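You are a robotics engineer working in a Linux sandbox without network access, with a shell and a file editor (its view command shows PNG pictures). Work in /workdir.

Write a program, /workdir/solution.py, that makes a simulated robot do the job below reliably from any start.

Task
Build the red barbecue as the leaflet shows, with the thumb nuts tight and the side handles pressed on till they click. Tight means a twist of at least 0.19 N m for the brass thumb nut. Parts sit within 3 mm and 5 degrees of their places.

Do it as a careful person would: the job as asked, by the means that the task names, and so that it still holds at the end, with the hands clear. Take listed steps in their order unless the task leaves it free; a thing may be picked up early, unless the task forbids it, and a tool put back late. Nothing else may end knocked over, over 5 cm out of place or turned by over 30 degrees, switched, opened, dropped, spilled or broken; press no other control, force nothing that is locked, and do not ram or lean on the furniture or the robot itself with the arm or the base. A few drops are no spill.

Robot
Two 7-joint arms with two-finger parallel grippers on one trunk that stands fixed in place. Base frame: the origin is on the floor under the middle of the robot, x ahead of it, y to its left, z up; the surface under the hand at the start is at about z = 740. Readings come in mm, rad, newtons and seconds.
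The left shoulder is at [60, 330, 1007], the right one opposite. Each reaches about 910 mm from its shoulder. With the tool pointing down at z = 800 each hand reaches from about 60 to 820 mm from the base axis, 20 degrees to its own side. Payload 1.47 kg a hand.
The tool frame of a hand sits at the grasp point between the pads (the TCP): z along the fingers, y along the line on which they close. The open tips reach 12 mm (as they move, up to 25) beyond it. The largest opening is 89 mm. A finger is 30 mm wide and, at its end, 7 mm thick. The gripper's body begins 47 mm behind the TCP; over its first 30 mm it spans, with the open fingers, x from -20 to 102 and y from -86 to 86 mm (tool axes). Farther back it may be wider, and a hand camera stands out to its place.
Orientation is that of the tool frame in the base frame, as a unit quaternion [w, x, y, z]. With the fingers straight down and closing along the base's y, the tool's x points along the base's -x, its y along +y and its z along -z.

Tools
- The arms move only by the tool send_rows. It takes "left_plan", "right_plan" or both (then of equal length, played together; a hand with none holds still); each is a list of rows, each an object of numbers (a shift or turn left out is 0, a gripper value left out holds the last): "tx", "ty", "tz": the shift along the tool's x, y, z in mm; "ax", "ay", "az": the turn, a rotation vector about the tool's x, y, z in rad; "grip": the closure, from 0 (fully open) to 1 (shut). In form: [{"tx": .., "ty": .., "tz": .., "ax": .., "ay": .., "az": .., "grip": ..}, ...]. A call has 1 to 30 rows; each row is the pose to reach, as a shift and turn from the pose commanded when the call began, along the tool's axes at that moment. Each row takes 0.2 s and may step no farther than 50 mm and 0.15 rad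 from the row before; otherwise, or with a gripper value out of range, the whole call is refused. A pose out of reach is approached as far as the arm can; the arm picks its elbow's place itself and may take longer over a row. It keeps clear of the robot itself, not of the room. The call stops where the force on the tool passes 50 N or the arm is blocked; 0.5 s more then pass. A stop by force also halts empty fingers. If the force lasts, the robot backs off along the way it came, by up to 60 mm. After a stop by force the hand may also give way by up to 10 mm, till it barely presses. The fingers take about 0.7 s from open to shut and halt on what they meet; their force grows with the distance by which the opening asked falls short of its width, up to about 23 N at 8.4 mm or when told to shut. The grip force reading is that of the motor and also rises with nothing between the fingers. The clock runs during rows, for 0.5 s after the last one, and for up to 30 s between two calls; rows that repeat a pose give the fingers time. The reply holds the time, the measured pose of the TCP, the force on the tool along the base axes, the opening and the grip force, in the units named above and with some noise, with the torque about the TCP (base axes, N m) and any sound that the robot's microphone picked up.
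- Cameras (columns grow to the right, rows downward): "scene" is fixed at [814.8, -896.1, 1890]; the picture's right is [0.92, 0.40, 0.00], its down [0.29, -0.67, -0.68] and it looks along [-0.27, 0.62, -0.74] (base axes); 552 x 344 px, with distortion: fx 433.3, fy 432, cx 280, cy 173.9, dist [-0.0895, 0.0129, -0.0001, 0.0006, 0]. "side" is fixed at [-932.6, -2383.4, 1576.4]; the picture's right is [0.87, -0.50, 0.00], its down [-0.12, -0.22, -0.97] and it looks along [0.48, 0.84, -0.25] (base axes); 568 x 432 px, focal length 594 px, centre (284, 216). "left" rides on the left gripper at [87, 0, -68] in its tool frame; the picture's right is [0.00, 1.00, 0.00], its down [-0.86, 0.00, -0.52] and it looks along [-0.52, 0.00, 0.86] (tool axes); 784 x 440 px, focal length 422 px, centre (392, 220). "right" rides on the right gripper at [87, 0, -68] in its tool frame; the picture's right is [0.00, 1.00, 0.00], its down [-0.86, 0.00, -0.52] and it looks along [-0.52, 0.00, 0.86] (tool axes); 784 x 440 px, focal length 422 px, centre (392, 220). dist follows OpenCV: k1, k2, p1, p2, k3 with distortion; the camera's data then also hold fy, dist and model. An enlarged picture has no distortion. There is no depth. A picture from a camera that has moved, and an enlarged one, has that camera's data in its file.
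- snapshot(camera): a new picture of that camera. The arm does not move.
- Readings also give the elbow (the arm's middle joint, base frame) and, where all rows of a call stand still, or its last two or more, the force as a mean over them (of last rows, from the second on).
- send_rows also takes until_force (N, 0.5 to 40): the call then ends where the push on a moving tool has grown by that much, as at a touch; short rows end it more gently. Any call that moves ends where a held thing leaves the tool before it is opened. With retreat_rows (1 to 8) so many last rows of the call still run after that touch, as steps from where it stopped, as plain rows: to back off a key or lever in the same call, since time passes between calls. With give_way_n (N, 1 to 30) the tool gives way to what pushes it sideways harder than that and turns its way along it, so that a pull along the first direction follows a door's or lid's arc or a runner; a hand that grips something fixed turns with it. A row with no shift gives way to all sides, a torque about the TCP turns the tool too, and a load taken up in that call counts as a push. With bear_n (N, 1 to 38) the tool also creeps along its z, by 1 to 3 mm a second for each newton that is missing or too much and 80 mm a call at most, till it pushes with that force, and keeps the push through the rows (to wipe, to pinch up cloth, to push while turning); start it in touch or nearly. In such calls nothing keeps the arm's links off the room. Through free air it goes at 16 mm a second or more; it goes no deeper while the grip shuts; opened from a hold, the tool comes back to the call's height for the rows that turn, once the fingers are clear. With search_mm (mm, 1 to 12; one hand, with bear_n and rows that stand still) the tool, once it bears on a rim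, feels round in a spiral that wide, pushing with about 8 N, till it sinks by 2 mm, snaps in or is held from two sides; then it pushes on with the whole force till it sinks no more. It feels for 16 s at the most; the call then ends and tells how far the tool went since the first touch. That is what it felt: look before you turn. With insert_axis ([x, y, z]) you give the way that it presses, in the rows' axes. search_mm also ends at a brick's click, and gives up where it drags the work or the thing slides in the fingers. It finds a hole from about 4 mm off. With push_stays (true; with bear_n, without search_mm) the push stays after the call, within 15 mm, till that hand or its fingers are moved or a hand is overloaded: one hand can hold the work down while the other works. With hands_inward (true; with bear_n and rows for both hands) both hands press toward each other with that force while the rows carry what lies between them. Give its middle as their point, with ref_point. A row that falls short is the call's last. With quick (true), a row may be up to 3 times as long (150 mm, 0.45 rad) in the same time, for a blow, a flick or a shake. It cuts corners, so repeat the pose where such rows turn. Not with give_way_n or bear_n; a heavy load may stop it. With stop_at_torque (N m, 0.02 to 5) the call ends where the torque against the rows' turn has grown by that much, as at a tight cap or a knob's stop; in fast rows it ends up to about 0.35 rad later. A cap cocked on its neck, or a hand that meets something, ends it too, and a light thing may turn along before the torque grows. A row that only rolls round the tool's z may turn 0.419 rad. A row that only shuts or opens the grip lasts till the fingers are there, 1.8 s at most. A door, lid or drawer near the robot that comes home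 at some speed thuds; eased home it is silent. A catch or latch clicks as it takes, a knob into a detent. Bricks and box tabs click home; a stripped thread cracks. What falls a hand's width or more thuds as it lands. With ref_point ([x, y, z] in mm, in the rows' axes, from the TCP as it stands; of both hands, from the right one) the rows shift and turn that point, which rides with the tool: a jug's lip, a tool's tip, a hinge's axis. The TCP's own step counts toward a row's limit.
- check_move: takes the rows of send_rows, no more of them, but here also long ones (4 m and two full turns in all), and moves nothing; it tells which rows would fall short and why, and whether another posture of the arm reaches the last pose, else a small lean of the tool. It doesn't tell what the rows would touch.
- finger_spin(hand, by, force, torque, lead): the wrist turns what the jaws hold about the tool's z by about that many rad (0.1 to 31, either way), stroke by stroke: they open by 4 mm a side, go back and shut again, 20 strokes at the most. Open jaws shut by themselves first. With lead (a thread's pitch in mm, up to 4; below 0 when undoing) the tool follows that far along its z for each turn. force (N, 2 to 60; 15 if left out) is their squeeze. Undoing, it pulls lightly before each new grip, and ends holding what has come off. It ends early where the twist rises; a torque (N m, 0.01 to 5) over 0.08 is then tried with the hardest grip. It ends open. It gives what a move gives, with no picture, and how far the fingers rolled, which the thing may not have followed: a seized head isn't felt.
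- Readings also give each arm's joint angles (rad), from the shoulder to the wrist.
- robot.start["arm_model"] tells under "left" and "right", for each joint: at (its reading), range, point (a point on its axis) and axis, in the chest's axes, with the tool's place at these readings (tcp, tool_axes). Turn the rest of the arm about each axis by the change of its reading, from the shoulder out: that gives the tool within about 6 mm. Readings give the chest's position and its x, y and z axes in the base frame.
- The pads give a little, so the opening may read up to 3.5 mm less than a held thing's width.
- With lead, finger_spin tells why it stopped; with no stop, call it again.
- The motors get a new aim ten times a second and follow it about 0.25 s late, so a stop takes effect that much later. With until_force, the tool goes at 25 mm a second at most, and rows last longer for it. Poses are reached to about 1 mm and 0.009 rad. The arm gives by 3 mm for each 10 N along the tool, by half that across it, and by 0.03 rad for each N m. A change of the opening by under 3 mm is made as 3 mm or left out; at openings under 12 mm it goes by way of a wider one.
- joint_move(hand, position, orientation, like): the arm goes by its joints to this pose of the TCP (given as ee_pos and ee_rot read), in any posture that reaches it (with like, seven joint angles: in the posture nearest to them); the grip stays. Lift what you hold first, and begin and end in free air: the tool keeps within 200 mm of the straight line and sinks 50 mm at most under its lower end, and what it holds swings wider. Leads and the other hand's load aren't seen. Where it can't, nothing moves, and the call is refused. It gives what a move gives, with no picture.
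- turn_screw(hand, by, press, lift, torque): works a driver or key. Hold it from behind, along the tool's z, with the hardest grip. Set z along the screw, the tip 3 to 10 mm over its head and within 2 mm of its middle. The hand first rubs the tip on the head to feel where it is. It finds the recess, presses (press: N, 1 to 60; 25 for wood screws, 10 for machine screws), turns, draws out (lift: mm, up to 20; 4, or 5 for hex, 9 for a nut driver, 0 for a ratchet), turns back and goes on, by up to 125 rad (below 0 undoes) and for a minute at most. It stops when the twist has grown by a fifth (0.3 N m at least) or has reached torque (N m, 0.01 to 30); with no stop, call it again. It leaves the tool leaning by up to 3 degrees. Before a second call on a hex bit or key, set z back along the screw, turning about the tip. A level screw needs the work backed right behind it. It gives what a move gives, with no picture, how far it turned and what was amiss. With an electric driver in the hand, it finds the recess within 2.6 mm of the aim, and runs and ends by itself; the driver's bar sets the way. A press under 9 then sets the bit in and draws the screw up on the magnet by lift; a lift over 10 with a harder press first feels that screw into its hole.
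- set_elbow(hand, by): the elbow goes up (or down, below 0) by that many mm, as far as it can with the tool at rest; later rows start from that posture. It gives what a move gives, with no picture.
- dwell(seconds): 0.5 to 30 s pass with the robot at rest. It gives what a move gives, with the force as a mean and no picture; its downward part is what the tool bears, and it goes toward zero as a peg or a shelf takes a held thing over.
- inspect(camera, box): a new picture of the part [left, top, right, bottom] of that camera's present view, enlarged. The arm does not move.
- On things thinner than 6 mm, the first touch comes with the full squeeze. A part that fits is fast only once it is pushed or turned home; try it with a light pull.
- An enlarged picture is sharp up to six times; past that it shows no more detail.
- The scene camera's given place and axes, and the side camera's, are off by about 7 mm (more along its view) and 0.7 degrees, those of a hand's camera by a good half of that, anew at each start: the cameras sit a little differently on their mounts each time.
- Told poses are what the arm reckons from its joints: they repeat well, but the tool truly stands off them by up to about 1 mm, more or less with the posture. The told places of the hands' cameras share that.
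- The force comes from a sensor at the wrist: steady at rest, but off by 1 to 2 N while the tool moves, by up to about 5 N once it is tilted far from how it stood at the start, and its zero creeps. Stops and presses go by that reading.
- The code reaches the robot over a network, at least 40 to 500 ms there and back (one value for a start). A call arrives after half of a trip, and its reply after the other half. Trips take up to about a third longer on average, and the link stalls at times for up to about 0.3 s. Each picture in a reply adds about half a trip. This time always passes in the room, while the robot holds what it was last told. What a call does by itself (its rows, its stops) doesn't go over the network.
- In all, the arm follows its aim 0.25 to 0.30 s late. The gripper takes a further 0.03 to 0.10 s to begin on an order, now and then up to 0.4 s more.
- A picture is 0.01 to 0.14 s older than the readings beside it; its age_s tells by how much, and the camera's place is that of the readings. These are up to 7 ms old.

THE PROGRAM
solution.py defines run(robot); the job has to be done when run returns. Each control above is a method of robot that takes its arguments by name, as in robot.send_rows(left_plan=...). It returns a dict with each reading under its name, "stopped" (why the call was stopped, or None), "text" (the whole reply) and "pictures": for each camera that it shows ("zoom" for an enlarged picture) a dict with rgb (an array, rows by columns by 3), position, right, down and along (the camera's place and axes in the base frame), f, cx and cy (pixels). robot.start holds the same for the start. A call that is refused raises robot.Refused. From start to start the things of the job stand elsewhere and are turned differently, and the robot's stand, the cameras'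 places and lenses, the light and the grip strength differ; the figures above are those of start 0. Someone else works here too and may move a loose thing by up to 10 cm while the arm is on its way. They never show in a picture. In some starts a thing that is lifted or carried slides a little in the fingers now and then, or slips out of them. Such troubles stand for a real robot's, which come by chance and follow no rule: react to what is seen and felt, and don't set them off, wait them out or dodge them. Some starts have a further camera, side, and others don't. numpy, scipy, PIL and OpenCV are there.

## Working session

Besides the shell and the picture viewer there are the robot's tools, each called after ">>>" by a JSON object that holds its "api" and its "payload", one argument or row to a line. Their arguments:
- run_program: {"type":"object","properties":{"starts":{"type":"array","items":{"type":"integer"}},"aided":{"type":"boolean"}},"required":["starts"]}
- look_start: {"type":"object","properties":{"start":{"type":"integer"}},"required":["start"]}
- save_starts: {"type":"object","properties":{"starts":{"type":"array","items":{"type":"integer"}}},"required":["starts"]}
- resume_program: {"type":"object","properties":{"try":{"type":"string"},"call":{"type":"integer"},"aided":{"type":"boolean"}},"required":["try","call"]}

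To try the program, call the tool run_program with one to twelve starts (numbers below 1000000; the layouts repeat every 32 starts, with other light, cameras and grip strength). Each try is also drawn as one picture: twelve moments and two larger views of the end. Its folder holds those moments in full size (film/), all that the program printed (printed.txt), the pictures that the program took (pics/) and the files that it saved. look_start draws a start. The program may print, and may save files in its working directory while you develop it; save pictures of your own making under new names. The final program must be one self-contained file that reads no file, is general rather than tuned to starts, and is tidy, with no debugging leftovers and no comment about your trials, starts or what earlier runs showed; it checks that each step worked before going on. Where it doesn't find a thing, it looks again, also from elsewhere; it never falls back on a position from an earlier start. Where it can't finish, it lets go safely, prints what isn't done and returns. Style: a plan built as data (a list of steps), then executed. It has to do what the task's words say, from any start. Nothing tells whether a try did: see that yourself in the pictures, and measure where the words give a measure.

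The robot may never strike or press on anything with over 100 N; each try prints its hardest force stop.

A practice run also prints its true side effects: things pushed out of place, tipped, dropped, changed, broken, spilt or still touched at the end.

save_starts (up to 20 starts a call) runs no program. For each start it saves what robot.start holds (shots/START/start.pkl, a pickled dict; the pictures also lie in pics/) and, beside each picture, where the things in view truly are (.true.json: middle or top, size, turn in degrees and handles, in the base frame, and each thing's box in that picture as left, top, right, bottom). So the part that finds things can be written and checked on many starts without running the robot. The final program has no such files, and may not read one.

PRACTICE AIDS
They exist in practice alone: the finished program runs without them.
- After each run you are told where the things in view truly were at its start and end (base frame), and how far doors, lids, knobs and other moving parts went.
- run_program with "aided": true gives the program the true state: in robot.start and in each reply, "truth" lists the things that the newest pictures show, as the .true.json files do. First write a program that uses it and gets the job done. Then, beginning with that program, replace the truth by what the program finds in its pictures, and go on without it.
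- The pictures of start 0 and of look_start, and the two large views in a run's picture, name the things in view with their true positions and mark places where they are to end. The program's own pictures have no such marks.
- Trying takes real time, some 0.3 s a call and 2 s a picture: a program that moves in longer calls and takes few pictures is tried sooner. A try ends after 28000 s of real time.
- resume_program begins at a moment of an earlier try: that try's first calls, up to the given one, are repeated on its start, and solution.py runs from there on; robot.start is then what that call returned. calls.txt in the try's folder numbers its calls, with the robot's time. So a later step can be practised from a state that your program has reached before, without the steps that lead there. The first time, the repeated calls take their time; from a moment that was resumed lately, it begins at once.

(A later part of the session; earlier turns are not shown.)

```bash
cd /workdir; cat src/30_kinematics.py src/40_arms.py src/50_bench.py
```

```text
# ---------------------------------------------------------------------------------------------
# Arm kinematics
# ---------------------------------------------------------------------------------------------

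SHOULDER = {hand: np.array([60.0, 330.0 * SIDE[hand], 1007.0]) for hand in HANDS}
UPPER_ARM = np.array([52.5, 0.0, 293.0])
FOREARM = np.array([-77.5, 0.0, 342.5])
WRIST_TO_TCP = np.array([-76.0, 0.0, 246.8])
JOINT_LOW = np.array([-3.054, -2.024, -3.054, -0.052, -3.054, -1.658, -3.054])
JOINT_HIGH = np.array([3.054, 2.059, 3.054, 3.159, 3.054, 3.106, 3.054])
HALF_TURN = pose(turn=(0, 0, np.pi))
CAMERA_TILT = 0.5441
CAMERA_IN_TOOL = pose((86.8, 0, -68.4), (0, -CAMERA_TILT, 0)) @ pose(turn=(0, 0, np.pi / 2))


def pointing_down(position, heading, lean=0.0, roll=0.0):
    """A tool pose with the camera towards the heading; leaning lifts the camera."""
    return flat(*position, heading) @ pose(turn=(np.pi + roll, 0, 0)) @ pose(turn=(0, lean, 0))


def looking_at(target, distance, heading, slant=0.0):
    """A tool pose whose camera sees the target clear of the fingers, from the side of the heading."""
    tool = pointing_down((0, 0, 0), heading, CAMERA_TILT - 0.16 - slant)
    eye = np.array([np.sin(slant) * np.cos(heading), np.sin(slant) * np.sin(heading), np.cos(slant)]) * distance
    return pose(target + eye - (tool @ CAMERA_IN_TOOL)[:3, 3]) @ tool


def joint_frames(hand, joints):
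    """The frames behind the seven joints; the last one is the tool's."""
    frames, frame = [], pose(SHOULDER[hand])
    links = ((0, 0, 0), (0, 0, 0), UPPER_ARM, FOREARM, (0, 0, 0), WRIST_TO_TCP * (1, 0, 0), WRIST_TO_TCP * (0, 0, 1))
    for index, (angle, link) in enumerate(zip(joints, links)):
        frame = frame @ pose(turn=(0, angle, 0) if index % 2 else (0, 0, -SIDE[hand] * angle)) @ pose(link)
        frames.append(frame)
    return frames[:-1] + [frame @ HALF_TURN]


def limb_points(hand, joints):
    """Points along the middle of the arm, from the elbow to the flange."""
    frames = joint_frames(hand, joints)
    return np.vstack([np.linspace(frames[2][:3, 3], frames[3][:3, 3], 7), frames[5][:3, 3],
                      carry(frames[6], (0, 0, -160))])


def best_posture(hand, tool, near=None, loyalty=0.01):
    """The most comfortable joint angles for a tool pose and their strain, or (None, inf).

    The wrist roll is swept over its range; the other joints follow from it in closed form.
    """
    roll = np.tile(np.linspace(-2.85, 2.85, 96), 2)
    branch = np.repeat([1.0, -1.0], 96)
    flange = (tool @ HALF_TURN)[:3, :3] @ Rotation.from_euler("z", -roll).as_matrix()
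    wrist = tool[:3, 3] - flange @ WRIST_TO_TCP - SHOULDER[hand]
    upper, fore, span = np.linalg.norm(UPPER_ARM), np.linalg.norm(FOREARM), np.linalg.norm(wrist, axis=1)
    bend = np.arccos(np.clip((span ** 2 - upper ** 2 - fore ** 2) / (2 * upper * fore), -1, 1))
    elbow = bend + np.arctan2(UPPER_ARM[0], UPPER_ARM[2]) - np.arctan2(FOREARM[0], FOREARM[2])
    unbend = Rotation.from_euler("y", -elbow).as_matrix()
    local = unbend @ UPPER_ARM + FOREARM
    hinge = flange[:, :, 1]
    towards = wrist - hinge * (wrist * hinge).sum(1, keepdims=True)
    share = local[:, 2] / np.maximum(np.linalg.norm(towards, axis=1), 1e-6)
    z = unit(towards) * share[:, None]
    z += np.cross(hinge, unit(towards)) * (branch * np.sqrt(np.clip(1 - share ** 2, 0, 1)))[:, None]
    x = unit((wrist - local[:, 2:] * z) / local[:, :1])
    forearm = np.stack([x, np.cross(z, x), z], axis=2)
    arm = forearm @ unbend
    hand_turn = forearm.transpose(0, 2, 1) @ flange
    first = np.arctan2(arm[:, 1, 2], arm[:, 0, 2])
    second = np.arccos(np.clip(arm[:, 2, 2], -1, 1))
    third = np.arctan2(arm[:, 2, 1], -arm[:, 2, 0])
    flip = np.abs(third) > np.pi / 2
    joints = np.c_[wrap(first + np.pi * flip), np.where(flip, -second, second), wrap(third + np.pi * flip), elbow,
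                   np.arctan2(-hand_turn[:, 0, 1], hand_turn[:, 1, 1]),
                   np.arctan2(-hand_turn[:, 2, 0], hand_turn[:, 2, 2]), roll]
    joints[:, ::2] *= -SIDE[hand]
    slack = np.minimum(joints - JOINT_LOW, JOINT_HIGH - joints).min(1)
    elbow_height = (arm @ UPPER_ARM)[:, 2]
    strain = (0.15 * joints[:, 4] ** 2 + 0.03 * joints[:, 2] ** 2 + 0.01 * roll ** 2
              + 2 * np.clip(0.6 - slack, 0, None) ** 2 + 3 * np.clip(0.6 - bend, 0, None) ** 2
              + np.clip(60 - elbow_height, 0, None) / 300 + np.clip(200 - span, 0, None) / 200)
    if near is not None:
        strain += loyalty * ((joints - near) ** 2).sum(1)
    strain[(np.abs(share) > 1) | (bend < 0.2) | (slack < 0.12) | (elbow_height < -90)
           | (np.abs(joints[:, 4]) > 2.0)] = np.inf
    best = np.argmin(strain)
    return (joints[best], strain[best]) if np.isfinite(strain[best]) else (None, np.inf)


# ---------------------------------------------------------------------------------------------
# Moving the arms
# ---------------------------------------------------------------------------------------------

ROW_KEYS = ("tx", "ty", "tz", "ax", "ay", "az")
MOST_ROWS = 30
GIVE = 0.35         # how far the arm gives for each newton along the tool


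class Trouble(Exception):
    """Something did not go as planned."""


def between(a, b, share):
    """The pose part of the way along the straight line and the shortest turn from a to b."""
    result = a @ pose(turn=turn_of(inverse(a) @ b) * share)
    result[:3, 3] = a[:3, 3] + (b[:3, 3] - a[:3, 3]) * share
    return result


def subdivided(start, waypoints, step, turn):
    poses = []
    for end in waypoints:
        distance, angle = apart(start, end)
        count = int(max(distance / step, angle / turn)) + 1
        poses += [between(start, end, (index + 1) / count) for index in range(count)]
        start = end
    return poses


def closure(opening):
    return float(np.clip(1 - opening / 88.7, 0, 1))


def rows_for(start, poses, openings=()):
    rows = [dict(zip(ROW_KEYS, map(float, twist_of(inverse(start) @ goal)))) for goal in poses]
    for row, opening in zip(rows, openings):
        row["grip"] = closure(opening)
    return rows


class Arms:
    """The robot's controls, in terms of poses in the base frame."""

    def __init__(self, robot):
        self.robot = robot
        self.state = dict(robot.start)
        self.aim = {hand: self.tool(hand) for hand in HANDS}
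        self.heard = ""

    def call(self, control, **arguments):
        try:
            reply = getattr(self.robot, control)(**arguments)
        except self.robot.Refused as refusal:
            raise Trouble(f"{control} was refused: {refusal}") from refusal
        self.state.update(reply)
        self.heard += f"{reply.get('heard', '')} "
        return reply

    def tool(self, hand):
        w, x, y, z = self.state[f"{hand}_ee_rot"]
        return pose(self.state[f"{hand}_ee_pos"], Rotation.from_quat([x, y, z, w]).as_rotvec())

    def joints(self, hand):
        return np.array(self.state[f"{hand}_joint angles"])

    def force(self, hand):
        return np.array(self.state[f"{hand}_contact_force"])

    def opening(self, hand):
        return self.state[f"{hand}_gripper_width"]

    def send(self, hand, poses, openings=(), **options):
        """Sends one call's rows; tells why the hand stopped short, if it did."""
        start = self.aim[hand]
        reply = self.call("send_rows", **{f"{hand}_plan": rows_for(start, poses, openings)}, **options)
        stop = reply["stopped"] or ("out of reach" if "out of reach" in reply["text"] else None)
        tool, self.aim[hand] = self.tool(hand), poses[-1]
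        if stop:
            self.aim[hand] = min(subdivided(start, poses, 0.3, 0.004),
                                 key=lambda passed: np.dot(apart(passed, tool), (1, 80)))
        elif "bear_n" in options:
            sunk = (inverse(poses[-1]) @ tool)[2, 3] + GIVE * options["bear_n"]
            self.aim[hand] = poses[-1] @ flat(0, 0, sunk)
        if "search_mm" in options or (stop and apart(self.aim[hand], tool)[0] > 3):
            self.aim[hand] = tool
        if stop and "blocked" in stop:
            raise Trouble(f"the {hand} arm was blocked")
        return stop

    def move(self, hand, *waypoints, step=35.0, turn=0.14, **options):
        """Goes through the waypoints on straight lines; tells why it stopped short, if it did."""
        poses = subdivided(self.aim[hand], waypoints, step, turn) + [waypoints[-1]]
        while poses:
            count = next((index for index, goal in enumerate(poses[:MOST_ROWS])
                          if apart(self.aim[hand], goal)[1] > 2.8), MOST_ROWS)
            stop = self.send(hand, poses[:count], **options)
            if stop:
                return stop
            poses = poses[count:]
        return None

    def swing(self, hand, tool, joints):
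        """Goes by the joints to a pose in free air, in the posture nearest to these angles."""
        x, y, z, w = map(float, Rotation.from_matrix(tool[:3, :3]).as_quat())
        stop = self.call("joint_move", hand=hand, position=tool[:3, 3].tolist(), orientation=[w, x, y, z],
                         like=joints.tolist())["stopped"]
        self.aim[hand] = self.tool(hand) if stop else tool
        return stop

    def grip(self, hand, opening):
        self.call("send_rows", **{f"{hand}_plan": [{"grip": closure(opening)}]})


# ---------------------------------------------------------------------------------------------
# Getting about and looking
# ---------------------------------------------------------------------------------------------

HOME = {hand: pointing_down((330, 380 * SIDE[hand], 1080), 0) for hand in HANDS}
ASIDE = {hand: pointing_down((200, 440 * SIDE[hand], 1260), 0) for hand in HANDS}
HEADINGS = np.arange(12) * np.pi / 6
LIMB_RADIUS = 62.0
ROOM, ELBOW_ROOM = 20.0, 45.0      # the gaps that a travelling arm keeps from things and from the other arm


@dataclass(eq=False)
class Part(Thing):
    kind: Kind = None
    step: object = None     # the step that is done with it
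    fastened: bool = False
    rough: bool = False     # whether it has yet to be seen which way up it rests


def swept(hand, first, last):
    """The stances, each a tool pose and its joint angles, that follow as the joints swing from one to another."""
    count = int(max(apart(first[0], last[0])[0] / 30, np.abs(last[1] - first[1]).max() / 0.12)) + 2
    return [(joint_frames(hand, joints)[-1], joints) for joints in np.linspace(first[1], last[1], count)[1:-1]] + [last]


def crossing(hand, tool):
    """What it costs for a hand to be on the other one's side."""
    return max(-SIDE[hand] * tool[1, 3], 0) / 500


class Bench(Arms):
    """The arms, and what is known of the things around them."""

    def __init__(self, robot):
        super().__init__(robot)
        self.mounts = {hand: np.eye(4) for hand in HANDS}
        self.held = {}
        self.firebox = Thing(FIREBOX, flat(560, 90, TABLE_Z))
        self.table = self.leaflet = self.board = None
        self.parts = []
        self.pedestals = [Thing(PEDESTAL, flat(*SHOULDER[hand][:2], TABLE_Z)) for hand in HANDS]

    def things(self, *without):
        """All that stands on the table, as far as it is known."""
        known = [self.firebox, Thing(KNOBS, self.firebox.pose), self.leaflet, self.board, *self.parts]
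        return [thing for thing in known if thing and thing not in without]

    def obstacles(self, *without):
        room = [Thing(WALL_AND_SHELF, self.table.pose)] if self.table else []
        return self.things(*without) + room + self.pedestals

    def gripper(self, hand, tool=None):
        return Thing(gripper_model(round(self.opening(hand)), True), self.tool(hand) if tool is None else tool)

    def grippers_in_sight(self, hand, tool):
        """What the hand's camera has before it of both grippers, with the hand at this pose."""
        return [Thing(gripper_model(round(self.opening(hand)), False), tool), self.gripper(OTHER[hand])]

    def sight(self, hand, tool):
        return Sight(tool @ CAMERA_IN_TOOL @ self.mounts[hand], self.grippers_in_sight(hand, tool))

    def room(self, hand, tool, joints, enough):
        """The gap that the arm and its load would keep from the room, if smaller than enough."""
        load, obstacles = [self.gripper(hand, tool)], self.obstacles()
        if hand in self.held:
            part, in_hand = self.held[hand]
            load.append(part.at(tool @ in_hand))
            obstacles.remove(part)
        for thing in load:
            enough = min(clearance(thing, obstacles, enough), thing.probes()[:, 2].min() - TABLE_Z)
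        return self.limb_room(hand, joints, enough)

    def limb_room(self, hand, joints, enough):
        limb, loads = limb_points(hand, joints), [part for part, _ in self.held.values()]
        gaps = [thing.distance(limb, enough + LIMB_RADIUS)
                for thing in self.obstacles(*loads) if self.table and thing not in self.pedestals]
        return min(enough + LIMB_RADIUS, limb[:-1, 2].min() - TABLE_Z, *gaps) - LIMB_RADIUS

    def arm_points(self, hand, tool, joints):
        limb = limb_points(hand, joints)
        points = [limb, np.linspace(SHOULDER[hand], limb[0], 4), SHOULDER[hand] + ring(65, 0, corners=8),
                  carry(tool, [(0, 0, -90), (70, 0, -80), (0, 0, -25)])]
        if hand in self.held:
            part, in_hand = self.held[hand]
            ends = np.linspace(part.model.low, part.model.high, 5) * (1, 0, 1)
            points.append(carry(tool @ in_hand, ends))
        return np.vstack(points)

    def elbow_room(self, hand, tool, joints, other_poses=()):
        """The gap that the arm would keep from the other one, at these poses or else where that is."""
        other = OTHER[hand]
        stances = [(at, best_posture(other, at)[0]) for at in other_poses] or [(self.tool(other), self.joints(other))]
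        theirs = np.vstack([self.arm_points(other, *stance) for stance in stances if stance[1] is not None])
        return cdist(self.arm_points(hand, tool, joints), theirs).min() - 2 * LIMB_RADIUS

    def way_out(self, hand, stance, level):
        """The stances from this one into the open at the level: up, then towards the robot if need be."""
        def shifted(shift):
            at = pose(shift) @ tool
            return (at, best_posture(hand, at, posture, 1.0)[0]) if shift.any() else stance

        tool, posture = stance
        rise = max(level - tool[2, 3], 0)
        ups = (shifted(min(rise, height) * UP) for height in (rise, 90, 60, 30, 0))
        knee = next(up for up in ups if up[1] is not None)
        inwards = unit(((300, 0, 0) + np.outer((165, 500, -100), (0, SIDE[hand], 0)) - tool[:3, 3]) * (1, 1, 0))
        for back in [0 * UP] + [length * inward for length in (30, 60, 120, 200) for inward in inwards]:
            end = shifted(back + rise * UP)
            if end[1] is not None and self.room(hand, *end, ROOM) >= ROOM:
                least = self.room(hand, *knee, ROOM) - 1
                line = [shifted((at - tool)[:3, 3]) for at in subdivided(knee[0], [end[0]], 20, 1)[:-1]]
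                if all(self.room(hand, at, knee[1] if joints is None else joints, ROOM) >= least
                       for at, joints in line):
                    return [knee, end]
        return None

    def swings_clear(self, hand, first, last, least):
        """Whether the arm keeps its room, and the least gap from the other arm, as it swings between these stances."""
        swing = swept(hand, first, last)
        return (all(self.elbow_room(hand, *stance) >= least for stance in swing)
                and all(self.room(hand, *stance, ROOM) >= ROOM for stance in swing[::-1]))

    def detour(self, hand, first, last, least):
        """Stances with clear swings from the first to the last; they branch off from both at random till they meet."""
        random, trees = np.random.default_rng(0), ([[first]], [[last]])
        for tree, others in (trees, trees[::-1]) * 150:
            branch = tree[random.integers(len(tree))]
            tool = pose(random.normal((0, 0, 40), 90)) @ branch[-1][0] @ pose(turn=random.normal(0, 0.4, 3))
            joints = best_posture(hand, tool, branch[-1][1], 0.3)[0]
            if joints is not None and self.swings_clear(hand, branch[-1], (tool, joints), least):
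                tree.append(branch + [(tool, joints)])
                for other in (others[0], min(others, key=lambda other: np.abs(other[-1][1] - joints).max())):
                    if self.swings_clear(hand, (tool, joints), other[-1], least):
                        return (tree[-1] + other[::-1])[::1 if tree is trees[0] else -1]
        return None

    def arrival(self, hand, goal, work):
        """The posture for the goal: near the one planned for the work beyond it, or else near the present one."""
        planned = None if work is None else best_posture(hand, work)[0]
        return best_posture(hand, goal, *((self.joints(hand), 0.01) if planned is None else (planned, 0.1)))[0]

    def route(self, hand, goal, work, devious):
        """The lowest clear way to the goal: its straight beginning, the stances to swing through, its straight end."""
        start, end = (self.aim[hand], self.joints(hand)), (goal, self.arrival(hand, goal, work))
        if end[1] is None or self.elbow_room(hand, *end) < ELBOW_ROOM - 5 or self.room(hand, *end, 0) < -6:
            return None
        least, heights = min(ELBOW_ROOM, self.elbow_room(hand, *start)) - 5, (start[0][2, 3], goal[2, 3])
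        ways = []
        for level in sorted({*heights, *np.arange(min(heights) + 30, 1210, 30)}):
            out = self.way_out(hand, start, level)
            into = out and self.way_out(hand, end, level)
            if into and all(self.elbow_room(hand, *stance) >= least for stance in out + into):
                ways.append(([out[0][0], out[1][0]], [out[1], into[1]], [into[0][0], goal]))
                if self.swings_clear(hand, out[1], into[1], least):
                    return ways[-1]
        for beginning, (first, last), ending in ways[len(ways) // 2:][:devious]:
            stances = self.detour(hand, first, last, least)
            return stances and (beginning, stances, ending)
        return None

    def swing_through(self, hand, stances):
        """Swings to the last of the stances, in shorter stretches if the robot refuses a long one."""
        with contextlib.suppress(Trouble):
            return self.swing(hand, *stances[-1])
        half = len(stances) // 2
        if half < 3:
            return self.move(hand, *(tool for tool, _ in stances))
        return self.swing_through(hand, stances[:half]) or self.swing_through(hand, stances[half:])

    def follow(self, hand, goal, work=None, devious=False, tries=3):
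        """Goes to the goal if there is a clear way, which may be a devious one; tells whether there was."""
        def straight(waypoints):
            stretches = itertools.pairwise([self.aim[hand], *waypoints])
            waypoints = [end for start, end in stretches if apart(start, end)[0] > 0.01]
            return self.move(hand, *waypoints) if waypoints else None

        if np.allclose(self.aim[hand], goal):
            return True
        route = tries and self.route(hand, goal, work, devious)
        if not route:
            return False
        beginning, stances, ending = route
        stop = straight(beginning)
        if stop == "out of reach" or (not stop and np.abs(self.joints(hand) - stances[0][1]).max() > 0.25):
            return self.follow(hand, goal, work, devious, tries - 1)
        for first, last in itertools.pairwise(stances):
            stop = stop or self.swing_through(hand, swept(hand, first, last))
        stop = stop or straight(ending)
        if stop and stop != "out of reach":
            raise Trouble(f"the {hand} arm was stopped on its way: {stop}")
        return not stop

    def travel(self, hand, goal, work=None):
        """Takes the hand through free air to the goal, with the other hand out of the way if need be.

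        work is the tool pose to which it will go on from there.
        """
        other = OTHER[hand]
        rests = ((other, HOME), (other, ASIDE), (hand, HOME), (other, ASIDE))
        for devious in (False, True):
            if self.follow(hand, goal, work, devious) or any(
                    self.follow(mover, rest[mover], None, devious) and self.follow(hand, goal, work, devious)
                    for mover, rest in rests):
                return
        raise Trouble(f"the {hand} arm has no clear way to {goal[:3, 3].round()}")

    def go_home(self):
        for hand in sorted(HANDS, key=lambda hand: -SIDE[hand] * self.aim[hand][1, 3]):
            self.travel(hand, HOME[hand])

    def viewpoint(self, hand, target, distances, fault, headings=HEADINGS, other_poses=()):
        """The tool pose for looking at the target whose strain and fault are least, or None."""
        options = []
        for distance, heading, slant in itertools.product(distances, headings, (-0.6, -0.3, 0.0, 0.3, 0.6, 0.9)):
            tool = looking_at(target, distance, heading, slant)
            joints, strain = best_posture(hand, tool, self.joints(hand))
            if joints is not None:
                options.append((strain + crossing(hand, tool), tool, joints))
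        best, least = None, np.inf
        for strain, tool, joints in sorted(options, key=lambda option: option[0]):
            if (strain < least and self.room(hand, tool, joints, 45) >= 45
                    and self.elbow_room(hand, tool, joints, other_poses or [HOME[OTHER[hand]]]) > ELBOW_ROOM):
                cost = strain + fault(self.sight(hand, tool))
                if cost < least:
                    best, least = tool, cost
        return best, least

    def snap(self, hand, zoom_on=None):
        """A picture of the hand's camera; enlarged, if points are given that it has to show."""
        if zoom_on is None:
            picture = self.call("snapshot", camera=hand)["pictures"][hand]
        else:
            sight = self.sight(hand, self.tool(hand))
            pixels = sight.pixels(zoom_on).clip(0, sight.size)
            half = sight.size / 2 * np.clip((np.ptp(pixels, axis=0) / sight.size).max(), 1 / 4, 1)
            middle = ((pixels.min(0) + pixels.max(0)) / 2).clip(half, sight.size - half)
            box = np.r_[middle - half, middle + half].round().astype(int).tolist()
            picture = self.call("inspect", camera=hand, box=box)["pictures"]["zoom"]
        return View(picture, hand, self.mounts[hand], self.grippers_in_sight(hand, self.tool(hand)))
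```

```bash
cd /workdir; cat src/60_survey.py
```

```text
# ---------------------------------------------------------------------------------------------
# Knowing where everything is
# ---------------------------------------------------------------------------------------------

def area(centre, half, z, step=30.0):
    """Points on a level rectangle."""
    xs, ys = (np.linspace(middle - size, middle + size, int(2 * size / step) + 2) for middle, size in zip(centre, half))
    return np.array([(x, y, z) for x in xs for y in ys])


class Surveyor(Bench):
    """Finds the things on the table, and finds them again when they have moved."""

    def look(self, target, distances, fault, hands=HANDS, headings=HEADINGS, zoom_on=None):
        """A picture of the target from where the fault is least."""
        choices = [(hand, *self.viewpoint(hand, target, distances, fault, headings))
                   for hand in hands if hand not in self.held]
        hand, tool, _ = min(choices, key=lambda choice: choice[2])
        if tool is None:
            raise Trouble(f"no hand can look at {target.round()}")
        self.travel(hand, tool)
        return self.snap(hand, zoom_on)

    def look_round(self, part, count):
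        """Enlarged pictures of a part from different sides."""
        target, blockers, views = part.middle(), self.things(part), []
        points = part.probes()[::len(part.model.probes) // 60 + 1]
        length = part.pose[:3, :3] @ (part.model.high - part.model.low > 80) * (part.kind is not GRATE)

        def fault(sight):
            ray = unit(sight.camera[:3, 3] - target)
            return (5 * (1 - sight.shows(points, blockers).mean()) + (1 - ray[2]) + 2 * abs(ray @ length)
                    + 2.5 * repeats(sight, views, target, 0.8))

        for _ in range(count):
            views.append(self.look(target, (270 + part.radius() * 2 / 3,), fault,
                                   zoom_on=surroundings(points, 35 + part.radius() / 4)))
        if self.in_firebox(part):
            self.register(views, False)
        return views

    def cover(self, views, points, enough):
        """Adds pictures to the views until all these points have been seen well enough from above."""
        blockers = [thing for thing in self.things() if thing not in self.parts]

        def worth(sight):
            return sight.shows(points, blockers) * unit(sight.camera[:3, 3] - points)[:, 2] ** 2

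        def fault(sight):
            return 6 * (1 - worth(sight) @ focus / focus.sum()) + 3 * repeats(sight, views, target, 0.4)

        hidden = np.any([thing.model.hides(carry(inverse(thing.pose), points), 1e5 * UP, 12) for thing in blockers], 0)
        lack = np.where(hidden, 0, enough - sum(map(worth, views))).clip(0)
        near = np.exp(-(cdist(points, points) / 120) ** 2)
        while (near @ lack ** 2).max() > 0.8:
            worst = np.argmax(near @ lack ** 2)
            target, total = points[worst], lack.sum()
            focus = lack * (0.3 + near[worst])
            views.append(self.look(target, (400,), fault, ["left" if target[1] > 0 else "right"]))
            lack = (lack - worth(views[-1])).clip(0)
            if lack.sum() > total - 3:
                lack[near[worst] > 0.4] = 0

    def assembly(self):
        """The firebox with the parts that have been fitted, as one thing; and all other things."""
        fitted = [part for part in self.parts if part.step]
        return joined(self.firebox, *fitted), self.things(self.firebox, *fitted)

    def find_firebox(self, spots):
        """Looks for the firebox from above these spots in turn; gives the picture that showed it."""
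        for hand, spot in itertools.product(HANDS, spots):
            self.travel(hand, looking_at((*spot, TABLE_Z), 470, 0, -0.1))
            view, guess = self.snap(hand), self.assembly()[0].at(flat(*spot, TABLE_Z))
            poses = scan(guess, [view], [], grid((150, 10), (200, 10), 0, 0, 0, (0.4, 0.05)), 10, count=4)
            found = best_fit(guess, poses, [view], [], (10, 10, 8, 0.01, 0.01, 0.05), (8, 4, 2, 1))
            if found.match > 0.45:
                self.shift_firebox(flat(*found.pose[:2, 3], TABLE_Z, yaw_of(found.pose)))
                return view
        raise Trouble("the firebox isn't to be seen")

    def register(self, views, anew):
        """Corrects each view's camera by the firebox, which may first be found anew; tells whether any shows it."""
        (whole, blockers), shown = self.assembly(), False
        for view in views:
            standing = locate(whole, [view], blockers, *STANDING, whole.pose)
            seen = fit(whole.at(standing.pose), [view], blockers, (1, 1, 1, 0.003, 0.003, 0.003), (1.5, 0.8, 0.4),
                       view.camera)
            if seen.match > 0.38 and seen.count > 120:
                if anew and not shown:
                    self.shift_firebox(standing.pose)
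                view.camera, shown = self.firebox.pose @ inverse(seen.pose) @ view.camera, True
        return shown

    def look_into_firebox(self, hand, heading):
        points = carry(self.firebox.pose, area((0, 40 * SIDE[hand]), (120, 140), 90))
        target = points.mean(0)

        def fault(sight):
            return 4 * (1 - sight.shows(points, []).mean()) + 3 * (1 - unit(sight.camera[:3, 3] - target)[2])

        return self.look(target, (300, 380), fault, [hand], heading + np.array([-0.4, 0, 0.4]))

    def calibrate_cameras(self, views):
        """Calibrates the cameras on the firebox; tells whether several views of each agree."""
        calibrate(self.firebox, views, self.mounts, True)
        return min(calibrate(self.firebox, views, self.mounts, False).values()) >= 2

    def find_table_and_leaflet(self, views):
        covers = self.things(self.leaflet)
        poses = scan(self.table, views, covers, grid((120, 4), (120, 4), 0, 0, 0, (0.06, 0.01)), 4, count=4)
        found = best_fit(self.table, poses, views, covers, (5, 5, 0, 0, 0, 0.01), (6, 3, 1.5))
        if not found.convinces():
            raise Trouble("the edges of the table aren't to be seen")
        self.table.pose, self.leaflet.pose = found.pose, found.pose @ flat(160, 0)
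        poses = scan(self.leaflet, views, covers, grid((80, 4), (80, 4), 0, 0, 0, (0.12, 0.02)), 4)
        self.leaflet.pose = best_fit(self.leaflet, poses, views, covers, (10, 10, 0, 0, 0, 0.02), (6, 3, 1.5)).pose

    def missing(self, kind):
        return kind.count - sum(part.kind is kind for part in self.parts)

    def places_on_table(self, kind, views):
        """The poses at which the views seem to show missing parts of this kind, as they were laid out."""
        centre, half = self.table.pose[:3, 3], TABLE.high[:2] + (15, 100)
        if kind is not POST:
            beds = [part for part in self.parts if kind is NUT and part.kind is not NUT and not part.step]
            return find_lying(kind, self.missing(kind), views, self.table, self.things(self.board, *beds), centre, half)
        found = find_board(views, self.things(self.board), centre, half)
        if found.match > 0.42 and not (self.board and apart(self.board.pose, found.pose)[0] < 8):
            self.board = Thing(BOARD, settled(Thing(BOARD, found.pose)))
        posts = [Thing(POST.model, self.board.pose @ hole) for hole in BOARD_HOLES if self.board]
        return [post.pose for post in posts if clearance(post, self.parts, 1.0) > 0][:self.missing(POST)]

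    def find_parts(self, views, kinds=KINDS):
        """Adds the parts that are still missing and that the views show on the table."""
        for kind in filter(self.missing, kinds):
            self.parts += [Part(kind.model, place, kind, rough=kind is NUT)
                           for place in self.places_on_table(kind, views)]

    def over_firebox(self, points, margin=0.0):
        return (np.abs(carry(inverse(self.firebox.pose), points)[..., :2]) - margin < (160, 240)).all(-1)

    def in_firebox(self, part):
        return part.middle()[2] > TABLE_Z + 40 and self.over_firebox(part.middle())

    def shift_firebox(self, new_pose):
        """Sets the firebox's pose; the parts that rest on it go along."""
        loads = [part for part, _ in self.held.values()]
        for part in self.parts:
            if part not in loads and self.in_firebox(part):
                part.pose = new_pose @ inverse(self.firebox.pose) @ part.pose
        self.firebox.pose = new_pose

    def confirm(self, part):
        """Looks closely at a part that may rest in any attitude; it stays known only if it is there."""
        self.parts = [other for other in self.parts if other is not part]
        views, things, centre = self.look_round(part, 2 if part.kind is NUT else 3), self.things(), part.middle()
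        if part.kind is NUT:
            covers = self.things(self.board, *self.parts)
            spots = brass_spots(views, self.table, covers, self.parts, centre, (16, 16, 16), 2)
            seen, distinct = fit_nut(next(spots, centre), views, things), True
        else:
            search = Search(part.kind, views, [self.table, *things], centre[2])
            places = search.places(centre, np.full(3, 25 + part.radius() / 3), 3)
            seen = fit_any_way_up(part.kind, places + [part.pose], views, things)
            distinct = search.bears_out(seen.pose)
        if distinct and seen.convinces() and seen.match > 0.45:
            part.pose, part.rough = settled(part.at(seen.pose)), False
            self.parts.append(part)
        return part in self.parts

    def review(self, views):
        """Corrects the poses of the loose parts that the views show, and forgets those that have gone."""
        for part in [part for part in self.parts if not part.step]:
            blockers = self.things(part)
            showing = [view for view in views if view.shows(part.probes(), blockers).mean() > 0.6]
            if showing:
                seen = fit(part, showing, blockers, LYING[0], (3, 1.5, 1), pose(part.middle()))
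                if seen.convinces():
                    part.pose = settled(part.at(seen.pose))
                else:
                    self.parts.remove(part)

    def guesses(self, part, views, reach):
        """Poses that a missing part may have: on the table, where it was, or in any attitude within reach of that."""
        yield from self.places_on_table(part.kind, views)
        if rests(part, self.things()):
            yield part.pose
        room = surroundings(carry(self.table.pose, TABLE.corners), 60)
        low, high = np.maximum(part.middle() - reach, room.min(0)), np.minimum(part.middle() + reach, room.max(0))
        centre, half = np.r_[(low + high)[:2] / 2, TABLE_Z + 75], np.r_[(high - low)[:2] / 2, 75]
        if part.kind is NUT:
            spots = brass_spots(views, self.table, self.things(), self.parts, centre, half, 5)
            yield from map(nut_at, itertools.islice(spots, 4))
        else:
            yield from Search(part.kind, views, [self.table, *self.things()], centre[2]).places(centre, half, 3)

    def look_again(self, part):
        """Looks for a part ever farther round where it last was, and for other things that have moved."""
        self.parts = [other for other in self.parts if other is not part]
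        self.call("send_rows", left_plan=[{"grip": 1.0}], right_plan=[{"grip": 1.0}])
        views, tried = [self.look_into_firebox("left", np.pi / 2)], []
        if not self.register(views, True):
            views = [self.find_firebox([self.firebox.pose[:2, 3]])]
        points = carry(self.table.pose, area((0, 0), TABLE.high[:2] - 10, 10, 40))
        points[self.over_firebox(points), 2] = TABLE_Z + FIREBOX.high[2] + 15
        for reach, enough in ((220, 2.2), (1500, 1.4), (1500, 2.8)):
            self.cover(views, points[np.linalg.norm((points - part.middle())[:, :2], axis=1) < reach], enough)
            self.review(views)
            for guess in (Part(part.model, place, part.kind) for place in self.guesses(part, views, reach)):
                if all(np.linalg.norm(guess.middle() - spot) > 15 for spot in tried):
                    tried.append(guess.middle())
                    with contextlib.suppress(Trouble):
                        self.confirm(guess)
                if not self.missing(part.kind):
                    break
            self.find_parts(views, [kind for kind in KINDS if kind is not part.kind])
            if not self.missing(part.kind):
                return

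    def survey(self):
        """Finds the firebox, calibrates both cameras on it, and finds all the other things."""
        self.call("send_rows", left_plan=[{"grip": 1.0}], right_plan=[{"grip": 1.0}])
        self.go_home()
        views = [self.find_firebox([(560, 90), (520, 230), (560, -60)])]
        self.leaflet = Thing(LEAFLET, self.firebox.pose @ flat(150, 0))
        self.table = Thing(TABLE, flat(*self.firebox.pose[:2, 3], TABLE_Z))
        self.cover(views, carry(self.table.pose, area((20, 0), TABLE.high[:2] - 20, 10, 40)), 1.0)
        for headings in ((np.pi / 2, -np.pi / 2), (0.0, np.pi), (0.8, -0.8)):
            views += [self.look_into_firebox(hand, heading) for hand in HANDS for heading in headings]
            if self.calibrate_cameras(views):
                break
        else:
            raise Trouble("the cameras could not be calibrated on the firebox")
        self.find_table_and_leaflet(views)
        for enough in (1.4, 2.8, 4.2):
            self.cover(views, carry(self.table.pose, area((0, 0), TABLE.high[:2] - 10, 10, 40)), enough)
            self.find_parts(views)
            if not any(map(self.missing, KINDS)):
                break


def repeats(sight, views, target, angle):
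    """By how much the views see the target from less than this angle off the sight."""
    ray = unit(sight.camera[:3, 3] - target)
    return sum(max(0.0, angle - np.linalg.norm(ray - unit(view.camera[:3, 3] - target))) for view in views)


def surroundings(points, margin):
    """The corners of a box round the points."""
    return np.array(list(itertools.product(*zip(points.min(0) - margin, points.max(0) + margin))))
```

```bash
cd /workdir; cat src/70_planner.py
```

```text
# ---------------------------------------------------------------------------------------------
# Choosing hands and holds
# ---------------------------------------------------------------------------------------------

PLAY = 6.0          # how much wider than a part the fingers open, at the least
MOST_COST = 7.0
STAND_BACK = flat(0, 0, -190)


@functools.cache
def holds_of(kind):
    """The costs and the tool poses, in the part's frame, of the ways to hold it; the cheapest first."""
    tip, holds = fingertip(kind.width), []
    pad = np.array([(x, 0, tip - z) for x in range(-15, 16) for z in range(43)])
    for heading, (rank, along) in itertools.product((0, np.pi)[:1 + (kind.turns == 1)], enumerate(kind.holds)):
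        cost = 0.15 * rank + 0.05 * heading
        for lean in np.arange(-15, 16) * 0.1:
            tool = pointing_down((0, 0, 0), heading, lean)
            points = carry(tool, pad)
            lift = kind.sides[0] - points[:, 2].min()
            touch = points[points[:, 2] + lift <= kind.sides[1]].mean(0)
            holds.append((cost + 1.2 * abs(lean), flat(along - touch[0], 0, lift) @ tool))
        for lean, share, side in itertools.product(np.arange(-31, 32) * 0.1, (0.25, 0.75), (0, -11, 11)):
            if not kind.turns or (abs(lean) < 1.2 and not rank):
                spot = (along, 0, np.interp(share, (0, 1), kind.sides))
                holds.append((cost + 1.5 + 0.4 * abs(lean) + 0.03 * abs(side),
                              pointing_down(spot, heading, lean) @ flat(side, 0, 4 - tip)))
    if kind is BURNER:
        holds += [(cost + 1.0 + abs(roll), rolled(kind, roll) @ hold) for cost, hold in holds[::5] if cost < 0.8
                  for roll in (-0.6, -0.3, 0.3, 0.6)]
    if kind is CUP:
        fingers, flange = gripper_model(round(kind.width), False), Thing(Model([rod(25.5, 22.5, 27.5)]), np.eye(4))
        holds += [(cost + 0.3, rolled(kind, np.pi) @ hold) for cost, hold in holds]
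        holds = [(cost, hold) for cost, hold in holds if clearance(Thing(fingers, hold), [flange], 1) > 0]
    return sorted(holds, key=lambda hold: hold[0])


def rolled(kind, angle):
    """The turn of a part about its length."""
    return pose(kind.model.middle, (angle, 0, 0)) @ pose(-kind.model.middle)


@functools.cache
def passing_holds_of(kind):
    """The same for a part that lies on its side or its back; they leave room for the other hand."""
    size, holds = kind.model.high - kind.model.low, []
    rolls = 12 if kind is BURNER else 4 if abs(size[2] - kind.width) < 2.5 else 2 if kind.turns else 1
    lengthwise = pose(kind.model.middle, (0, 0 if kind.turns else np.pi / 2, 0))
    for roll, skew, heading, lean, along, shallow in itertools.product(
            np.arange(rolls) * 2 * np.pi / rolls, (0, -0.13, 0.13)[:1 + 2 * (kind is TENT)], (0, np.pi), (0, 0.4, 0.8),
            (-45, -30, -15, 15, 30, 45), (0, 3, 13)[:2 + (kind is TENT)]):
        if abs(along) < size.max() / 2 - 10:
            depth = min(size[2], kind.width) / 2 - 2 - shallow - 15 * np.sin(lean)
            tool = pointing_down((along, 0, -depth), heading, lean) @ flat(0, 0, -fingertip(kind.width))
            holds.append((abs(along) / 50 + 1.2 * lean + shallow / 10,
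                          lengthwise @ pose(turn=(roll + skew, 0, 0)) @ tool))
    return holds


@functools.cache
def presses_of(kind):
    """The costs and the tool poses, in the part's frame, that have the shut fingertips on the middle of its top."""
    top, presses = np.r_[kind.model.middle[:2], kind.model.high[2]], []
    for lean, heading in itertools.product((0, 0.25, -0.25, 0.5, -0.5, 0.75, 1.0), HEADINGS):
        tool = pointing_down((0, 0, 0), heading, lean)
        corners = carry(tool, gripper_model(0, False).corners)
        presses.append((0.6 * abs(lean), pose(top - corners[corners[:, 2] < corners[:, 2].min() + 0.5].mean(0)) @ tool))
    return presses


@functools.cache
def spins(count):
    return np.array([flat(0, 0, 0, 2 * np.pi * index / count) for index in range(count)])


def alike(kind, place):
    """The poses in which a part looks the same as at this one."""
    return place @ spins(kind.turns or 24)


def nearest_alike(part, place):
    """The pose nearest to the part's own in which it looks the same as at this one."""
    turn = yaw_of(inverse(place) @ part.pose)
    return place @ flat(0, 0, 0, turn - wrap(turn, 2 * np.pi / part.kind.turns) if part.kind.turns else turn)


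@dataclass
class Way:
    """How a hand moves a part from one pose to another."""
    cost: float
    part: Part = None
    hand: str = None
    hold: np.ndarray = None
    start: np.ndarray = None
    end: np.ndarray = None
    dragged: bool = False
    first: object = None    # the other hand's way, if that passes the part on


class Planner(Surveyor):
    """Works out which hand takes which part, and how."""

    def __init__(self, robot):
        super().__init__(robot)
        self.misses = []        # the hands and tool poses with which the work on a part failed

    def way_up(self, tool, empty):
        """The shift for each mm that the tool rises from this pose.

        It backs out from under the firebox, and empty fingers keep to their own plane.
        """
        tips = carry(tool, (0, 0, 20))
        way = -tool[:3, 2] if tips[2] < TABLE_Z + 35 and self.over_firebox(tips, 20) else UP
        way = way - empty * (way @ tool[:3, 1]) * tool[:3, 1]
        return way / max(way[2], 0.4)

    def gap(self, part, tool, opening):
        """The room round the gripper on its way to this pose, up to 8 mm; shut, it comes from behind."""
        gripper, obstacles = Thing(gripper_model(round(opening), True), tool), self.obstacles(part)
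        gap, way = 8.0, self.way_up(tool, True) if opening else -tool[:3, 2]
        for height in (0, 14, 40):
            gap = clearance(gripper.at(pose(height * way) @ tool), obstacles, gap) if gap > 0 else gap
        return gap

    def effort(self, hand, part, tool, opening, limit):
        """The cost of working on the part with the tool at this pose; inf if that can't be done within the limit."""
        joints, strain = best_posture(hand, tool)
        misses = [np.dot(apart(tool, miss), (1, 50)) for who, miss in self.misses if who == hand]
        extra = crossing(hand, tool) + sum(1.2 * (off < 12) + 0.4 * (off < 100) for off in misses)
        if strain + extra >= limit:
            return np.inf
        above, strain_above = best_posture(hand, raised(tool, 90), joints, 0.1)
        limb_gap = self.limb_room(hand, joints, 15)
        if above is None or limb_gap < 3 or any(self.elbow_room(hand, *stance, [ASIDE[OTHER[hand]]]) < ELBOW_ROOM
                                                for stance in ((tool, joints), (raised(tool, 90), above))):
            return np.inf
        gap = self.gap(part, tool, opening)
        cramp = 0.02 * (8 - gap) ** 2 + 0.2 * (15 - limb_gap) if gap > 0.5 else np.inf
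        return max(strain, strain_above) + cramp + extra

    def stance(self, hand, part, place, hold):
        """The least cost of holding the part at this place, and its pose for that."""
        kind = part.kind
        on_stud = kind is NUT and place[2, 3] > TABLE_Z + BURNER_SEAT and tilt_of(place) < 0.01
        places = alike(kind, place)[::12 if on_stud else 1]
        tools = places @ hold
        lowest = (tools[:, 2, :3] @ gripper_model(round(kind.width), True).corners.T).min(1) + tools[:, 2, 3]
        handy = ((tools[:, 2, 2] < 0.1) & (np.abs(tools[:, 2, 1]) < 0.6) & (lowest > TABLE_Z + 0.8)
                 & (np.linalg.norm(tools[:, :3, 3] - WRIST_TO_TCP[2] * tools[:, :3, 2] - SHOULDER[hand], axis=1) < 730))
        best = (np.inf, None)
        for turned in sorted(places[handy], key=lambda turned: best_posture(hand, turned @ hold)[1]):
            cost = self.effort(hand, part, turned @ hold, kind.width + PLAY, best[0])
            best = (cost, turned) if cost < best[0] else best
        return best

    def best_way(self, parts, goal, memo, turners=(), limit=MOST_COST):
        """The cheapest way to move one of the parts, rather an early one, to the goal.

        If hands are named that are to turn it there, one of these takes it, with little lean.
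        """
        def stance(part, place):
            key = (hand, id(part), id(hold), place.tobytes())
            if key not in memo:
                memo[key] = self.stance(hand, part, place, hold)
            return memo[key]

        best = Way(limit)
        for (cost, hold), hand in itertools.product(holds_of(parts[0].kind)[:7 if turners else None], turners or HANDS):
            for rank, part in enumerate(parts):
                spent = cost + 0.4 * rank
                if spent < best.cost:
                    taking, start = stance(part, part.pose)
                    if spent + taking < best.cost:
                        setting, end = stance(part, goal)
                        if spent + taking + setting < best.cost:
                            best = Way(spent + taking + setting, part, hand, hold, start, end)
        return best

    def free_spots(self, part, tilt=0.0):
        """Poses on the table with room round them, those handy for both hands first."""
        spots = carry(self.table.pose, area((0, 0), TABLE.high[:2] - 60, 0, 25))
        spots = spots[~self.over_firebox(spots, 20)]
        far = np.max([np.linalg.norm(spots - SHOULDER[hand], axis=1) for hand in HANDS], axis=0)
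        yaws = np.arange(4 if tilt else 1 + (part.kind.turns > 0)) * np.pi / 2
        attitude = pose(turn=(0, tilt, 0)) @ pose(-part.model.middle)
        taken, obstacles, room = [], self.obstacles(part), 45 if tilt else 22
        for spot in spots[np.argsort(far)]:
            if all(np.linalg.norm(spot - other) > 60 for other in taken):
                places = [on_table(part, flat(*spot, yaw) @ attitude) for yaw in yaws]
                places = [place for place in places if all(
                    clearance(part.at(raised(place, height)), obstacles, room) >= room for height in (0, 40, 80))]
                taken += [spot] * bool(places)
                yield from places

    def halting_way(self, parts, goal, turners, halts, memo, limit):
        """The way to a halt from which the part can be taken on to the goal."""
        best = Way(limit)
        for part in parts:
            for halt in itertools.chain(halts, itertools.islice(self.free_spots(part), 8)):
                first = self.best_way([part], halt, memo, limit=best.cost - 1.2)
                if first.part:
                    start, part.pose = part.pose, halt
                    first.cost += 1.2 + self.best_way([part], goal, memo, turners, best.cost - 1.2 - first.cost).cost
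                    part.pose = start
                    best = first if first.cost < best.cost - 0.01 else best
        return best

    def slides_of(self, part):
        """The lengths and the ends of the straight ways over the table that are free for a part, the shortest first."""
        obstacles, slides = self.obstacles(part), []
        for heading in np.arange(24) * np.pi / 12 + yaw_of(self.table.pose):
            for length in np.arange(15, 260, 15):
                moved = part.at(pose((length * np.cos(heading), length * np.sin(heading), 0)) @ part.pose)
                if not over_table(self.table, moved.middle(), 35) or clearance(moved, obstacles, 4) < 4:
                    break
                slides.append((length, moved.pose))
        return sorted(slides, key=lambda slide: slide[0])

    def dragging_way(self, part):
        """The way to drag a part, with the fingertips on its top, to where it is easy to take.

        On a heat tent they go behind the ridge.
        """
        def ease(place, limit):
            costs = [cost + self.stance(hand, part, place, hold)[0] for cost, hold in plain for hand in HANDS]
            return min([limit] + costs)

        plain = [(cost, hold) for cost, hold in holds_of(part.kind) if cost < 1][::9]
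        best = Way(ease(part.pose, MOST_COST) - 1.0)
        for length, end in self.slides_of(part):
            spent = length / 120 + (ease(end, best.cost) if length / 120 < best.cost else 0)
            across = (part.kind is TENT) * (inverse(part.pose) @ end)[1, 3] / length
            behind = flat(0, -10 * across, -4.2 * abs(across))
            for (cost, press), hand in itertools.product(presses_of(part.kind), HANDS):
                press, worst, limit = behind @ press, 0, (best.cost - spent) * 3 - cost
                for share in np.linspace(0, 1, length // 40 + 2):
                    if worst < limit:
                        worst = max(worst, self.effort(hand, part, between(part.pose, end, share) @ press, 0, limit))
                if worst < limit:
                    best = Way(spent + (cost + worst) / 3, part, hand, press, part.pose, end, True)
        return best

    def righting_way(self, part, limit):
        """The way to turn a round part so far that it falls from its head on its side, or from its side on its foot."""
        best, memo, start = Way(limit), {}, part.pose
        for halt in itertools.islice(self.free_spots(part, 1.83 if tilt_of(start) > 2.2 else 0.26), 32):
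            way = self.best_way([part], halt, memo, limit=min(best.cost, MOST_COST))
            if way.part and tilt_of(start) > 2.2:
                part.pose = on_table(part, halt @ pose(turn=(0, np.pi / 2 - 1.83, 0)))
                way.cost += self.righting_way(part, best.cost - way.cost).cost
                part.pose = start
            best = way if way.part and way.cost < best.cost - 0.01 else best
            if best.part and best.cost < (8 if tilt_of(start) > 2.2 else 4):
                break
        return best

    def meeting(self, part, holds):
        """The cost and the part's pose of the easiest meeting of the two hands with these holds."""
        def cost_at(place, limit):
            cost, stances = 0, {}
            for hand, back in itertools.product(HANDS, (False, True)):
                tool = place @ holds[hand] @ (STAND_BACK if back else np.eye(4))
                joints, strain = best_posture(hand, tool) if tool[2, 2] < 0.3 else (None, np.inf)
                cost, stances[hand, back] = cost + (strain + crossing(hand, tool)) / 2, (hand, tool, joints)
                if cost >= limit or self.room(hand, tool, joints, 45) < 45:
                    return np.inf
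            pairs = [[limb_points(hand, stances[hand, False][2]) for hand in HANDS]]
            pairs += [[self.arm_points(*stances[hand, hand == backed]) for hand in HANDS] for backed in HANDS]
            return cost if min(cdist(*pair).min() for pair in pairs) > 2 * LIMB_RADIUS + ELBOW_ROOM else np.inf

        grippers = [Thing(gripper_model(round(part.kind.width + 2 * PLAY), True), hold) for hold in holds.values()]
        best = (np.inf, None)
        if all(clearance(one.at(one.pose @ flat(0, 0, -back)), [other], 5) >= 5
               for one, other in (grippers, grippers[::-1]) for back in (0, 20, 40)):
            for turn, y in itertools.product(Rotation.random(200, random_state=0).as_rotvec(), (0, -130, 130)):
                place = pose((450, y, TABLE_Z + 270), turn) @ pose(-part.model.middle)
                best = min(best, (cost_at(place, best[0]), place), key=lambda option: option[0])
        return best

    def passing_way(self, part, goal):
        """The way to the goal, or else to the table, for a part that one hand has to pass to the other."""
        def options(hand, holds, place):
            found = ((cost, hold, *self.stance(hand, part, place, hold)) for cost, hold in holds)
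            return [(cost + more, hold, at) for cost, hold, more, at in found if at is not None]

        plain = [(cost, hold) for cost, hold in holds_of(part.kind) if cost < 1.5][::3]
        picks = {hand: options(hand, passing_holds_of(part.kind), part.pose) for hand in HANDS}
        for end in itertools.chain([goal], itertools.islice(self.free_spots(part), 2 * (part.kind is not POST))):
            ways = [Way(cost + more, part, OTHER[giver], spin @ hold, None, at @ inverse(spin),
                        first=Way(cost, part, giver, pick, start))
                    for giver in HANDS if picks[giver] for more, hold, at in options(OTHER[giver], plain, end)
                    for cost, pick, start in picks[giver] for spin in spins(part.kind.turns or 4)]
            for way in sorted(ways, key=lambda way: way.cost)[:400]:
                cost, way.first.end = self.meeting(part, {way.hand: way.hold, way.first.hand: way.first.hold})
                if cost < 3:
                    return way
        return Way(np.inf)

    def next_way(self, parts, goal, turners, halts):
        """The way to the goal, or else one that makes that easier."""
        memo = {}
        best = self.best_way(parts, goal, memo, turners)
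        if best.cost > 2.0 and parts[0].kind is not POST:
            way = self.halting_way(parts, goal, turners, halts, memo, best.cost)
            best = way if way.part else best
        for part in parts:
            lying = part.pose[2, 3] < TABLE_Z + 3 and tilt_of(part.pose) < 0.1
            if lying and best.cost > 3.5 and not best.dragged:
                way = self.dragging_way(part)
                best = way if way.part else best
            if not best.part and tilt_of(part.pose) > 0.2:
                tumbles = part.kind in (NUT, CUP)
                best = self.righting_way(part, 2 * MOST_COST) if tumbles else self.passing_way(part, goal)
        if not best.part:
            raise Trouble(f"no hand can take a {parts[0].kind.name} to its place")
        return best
```

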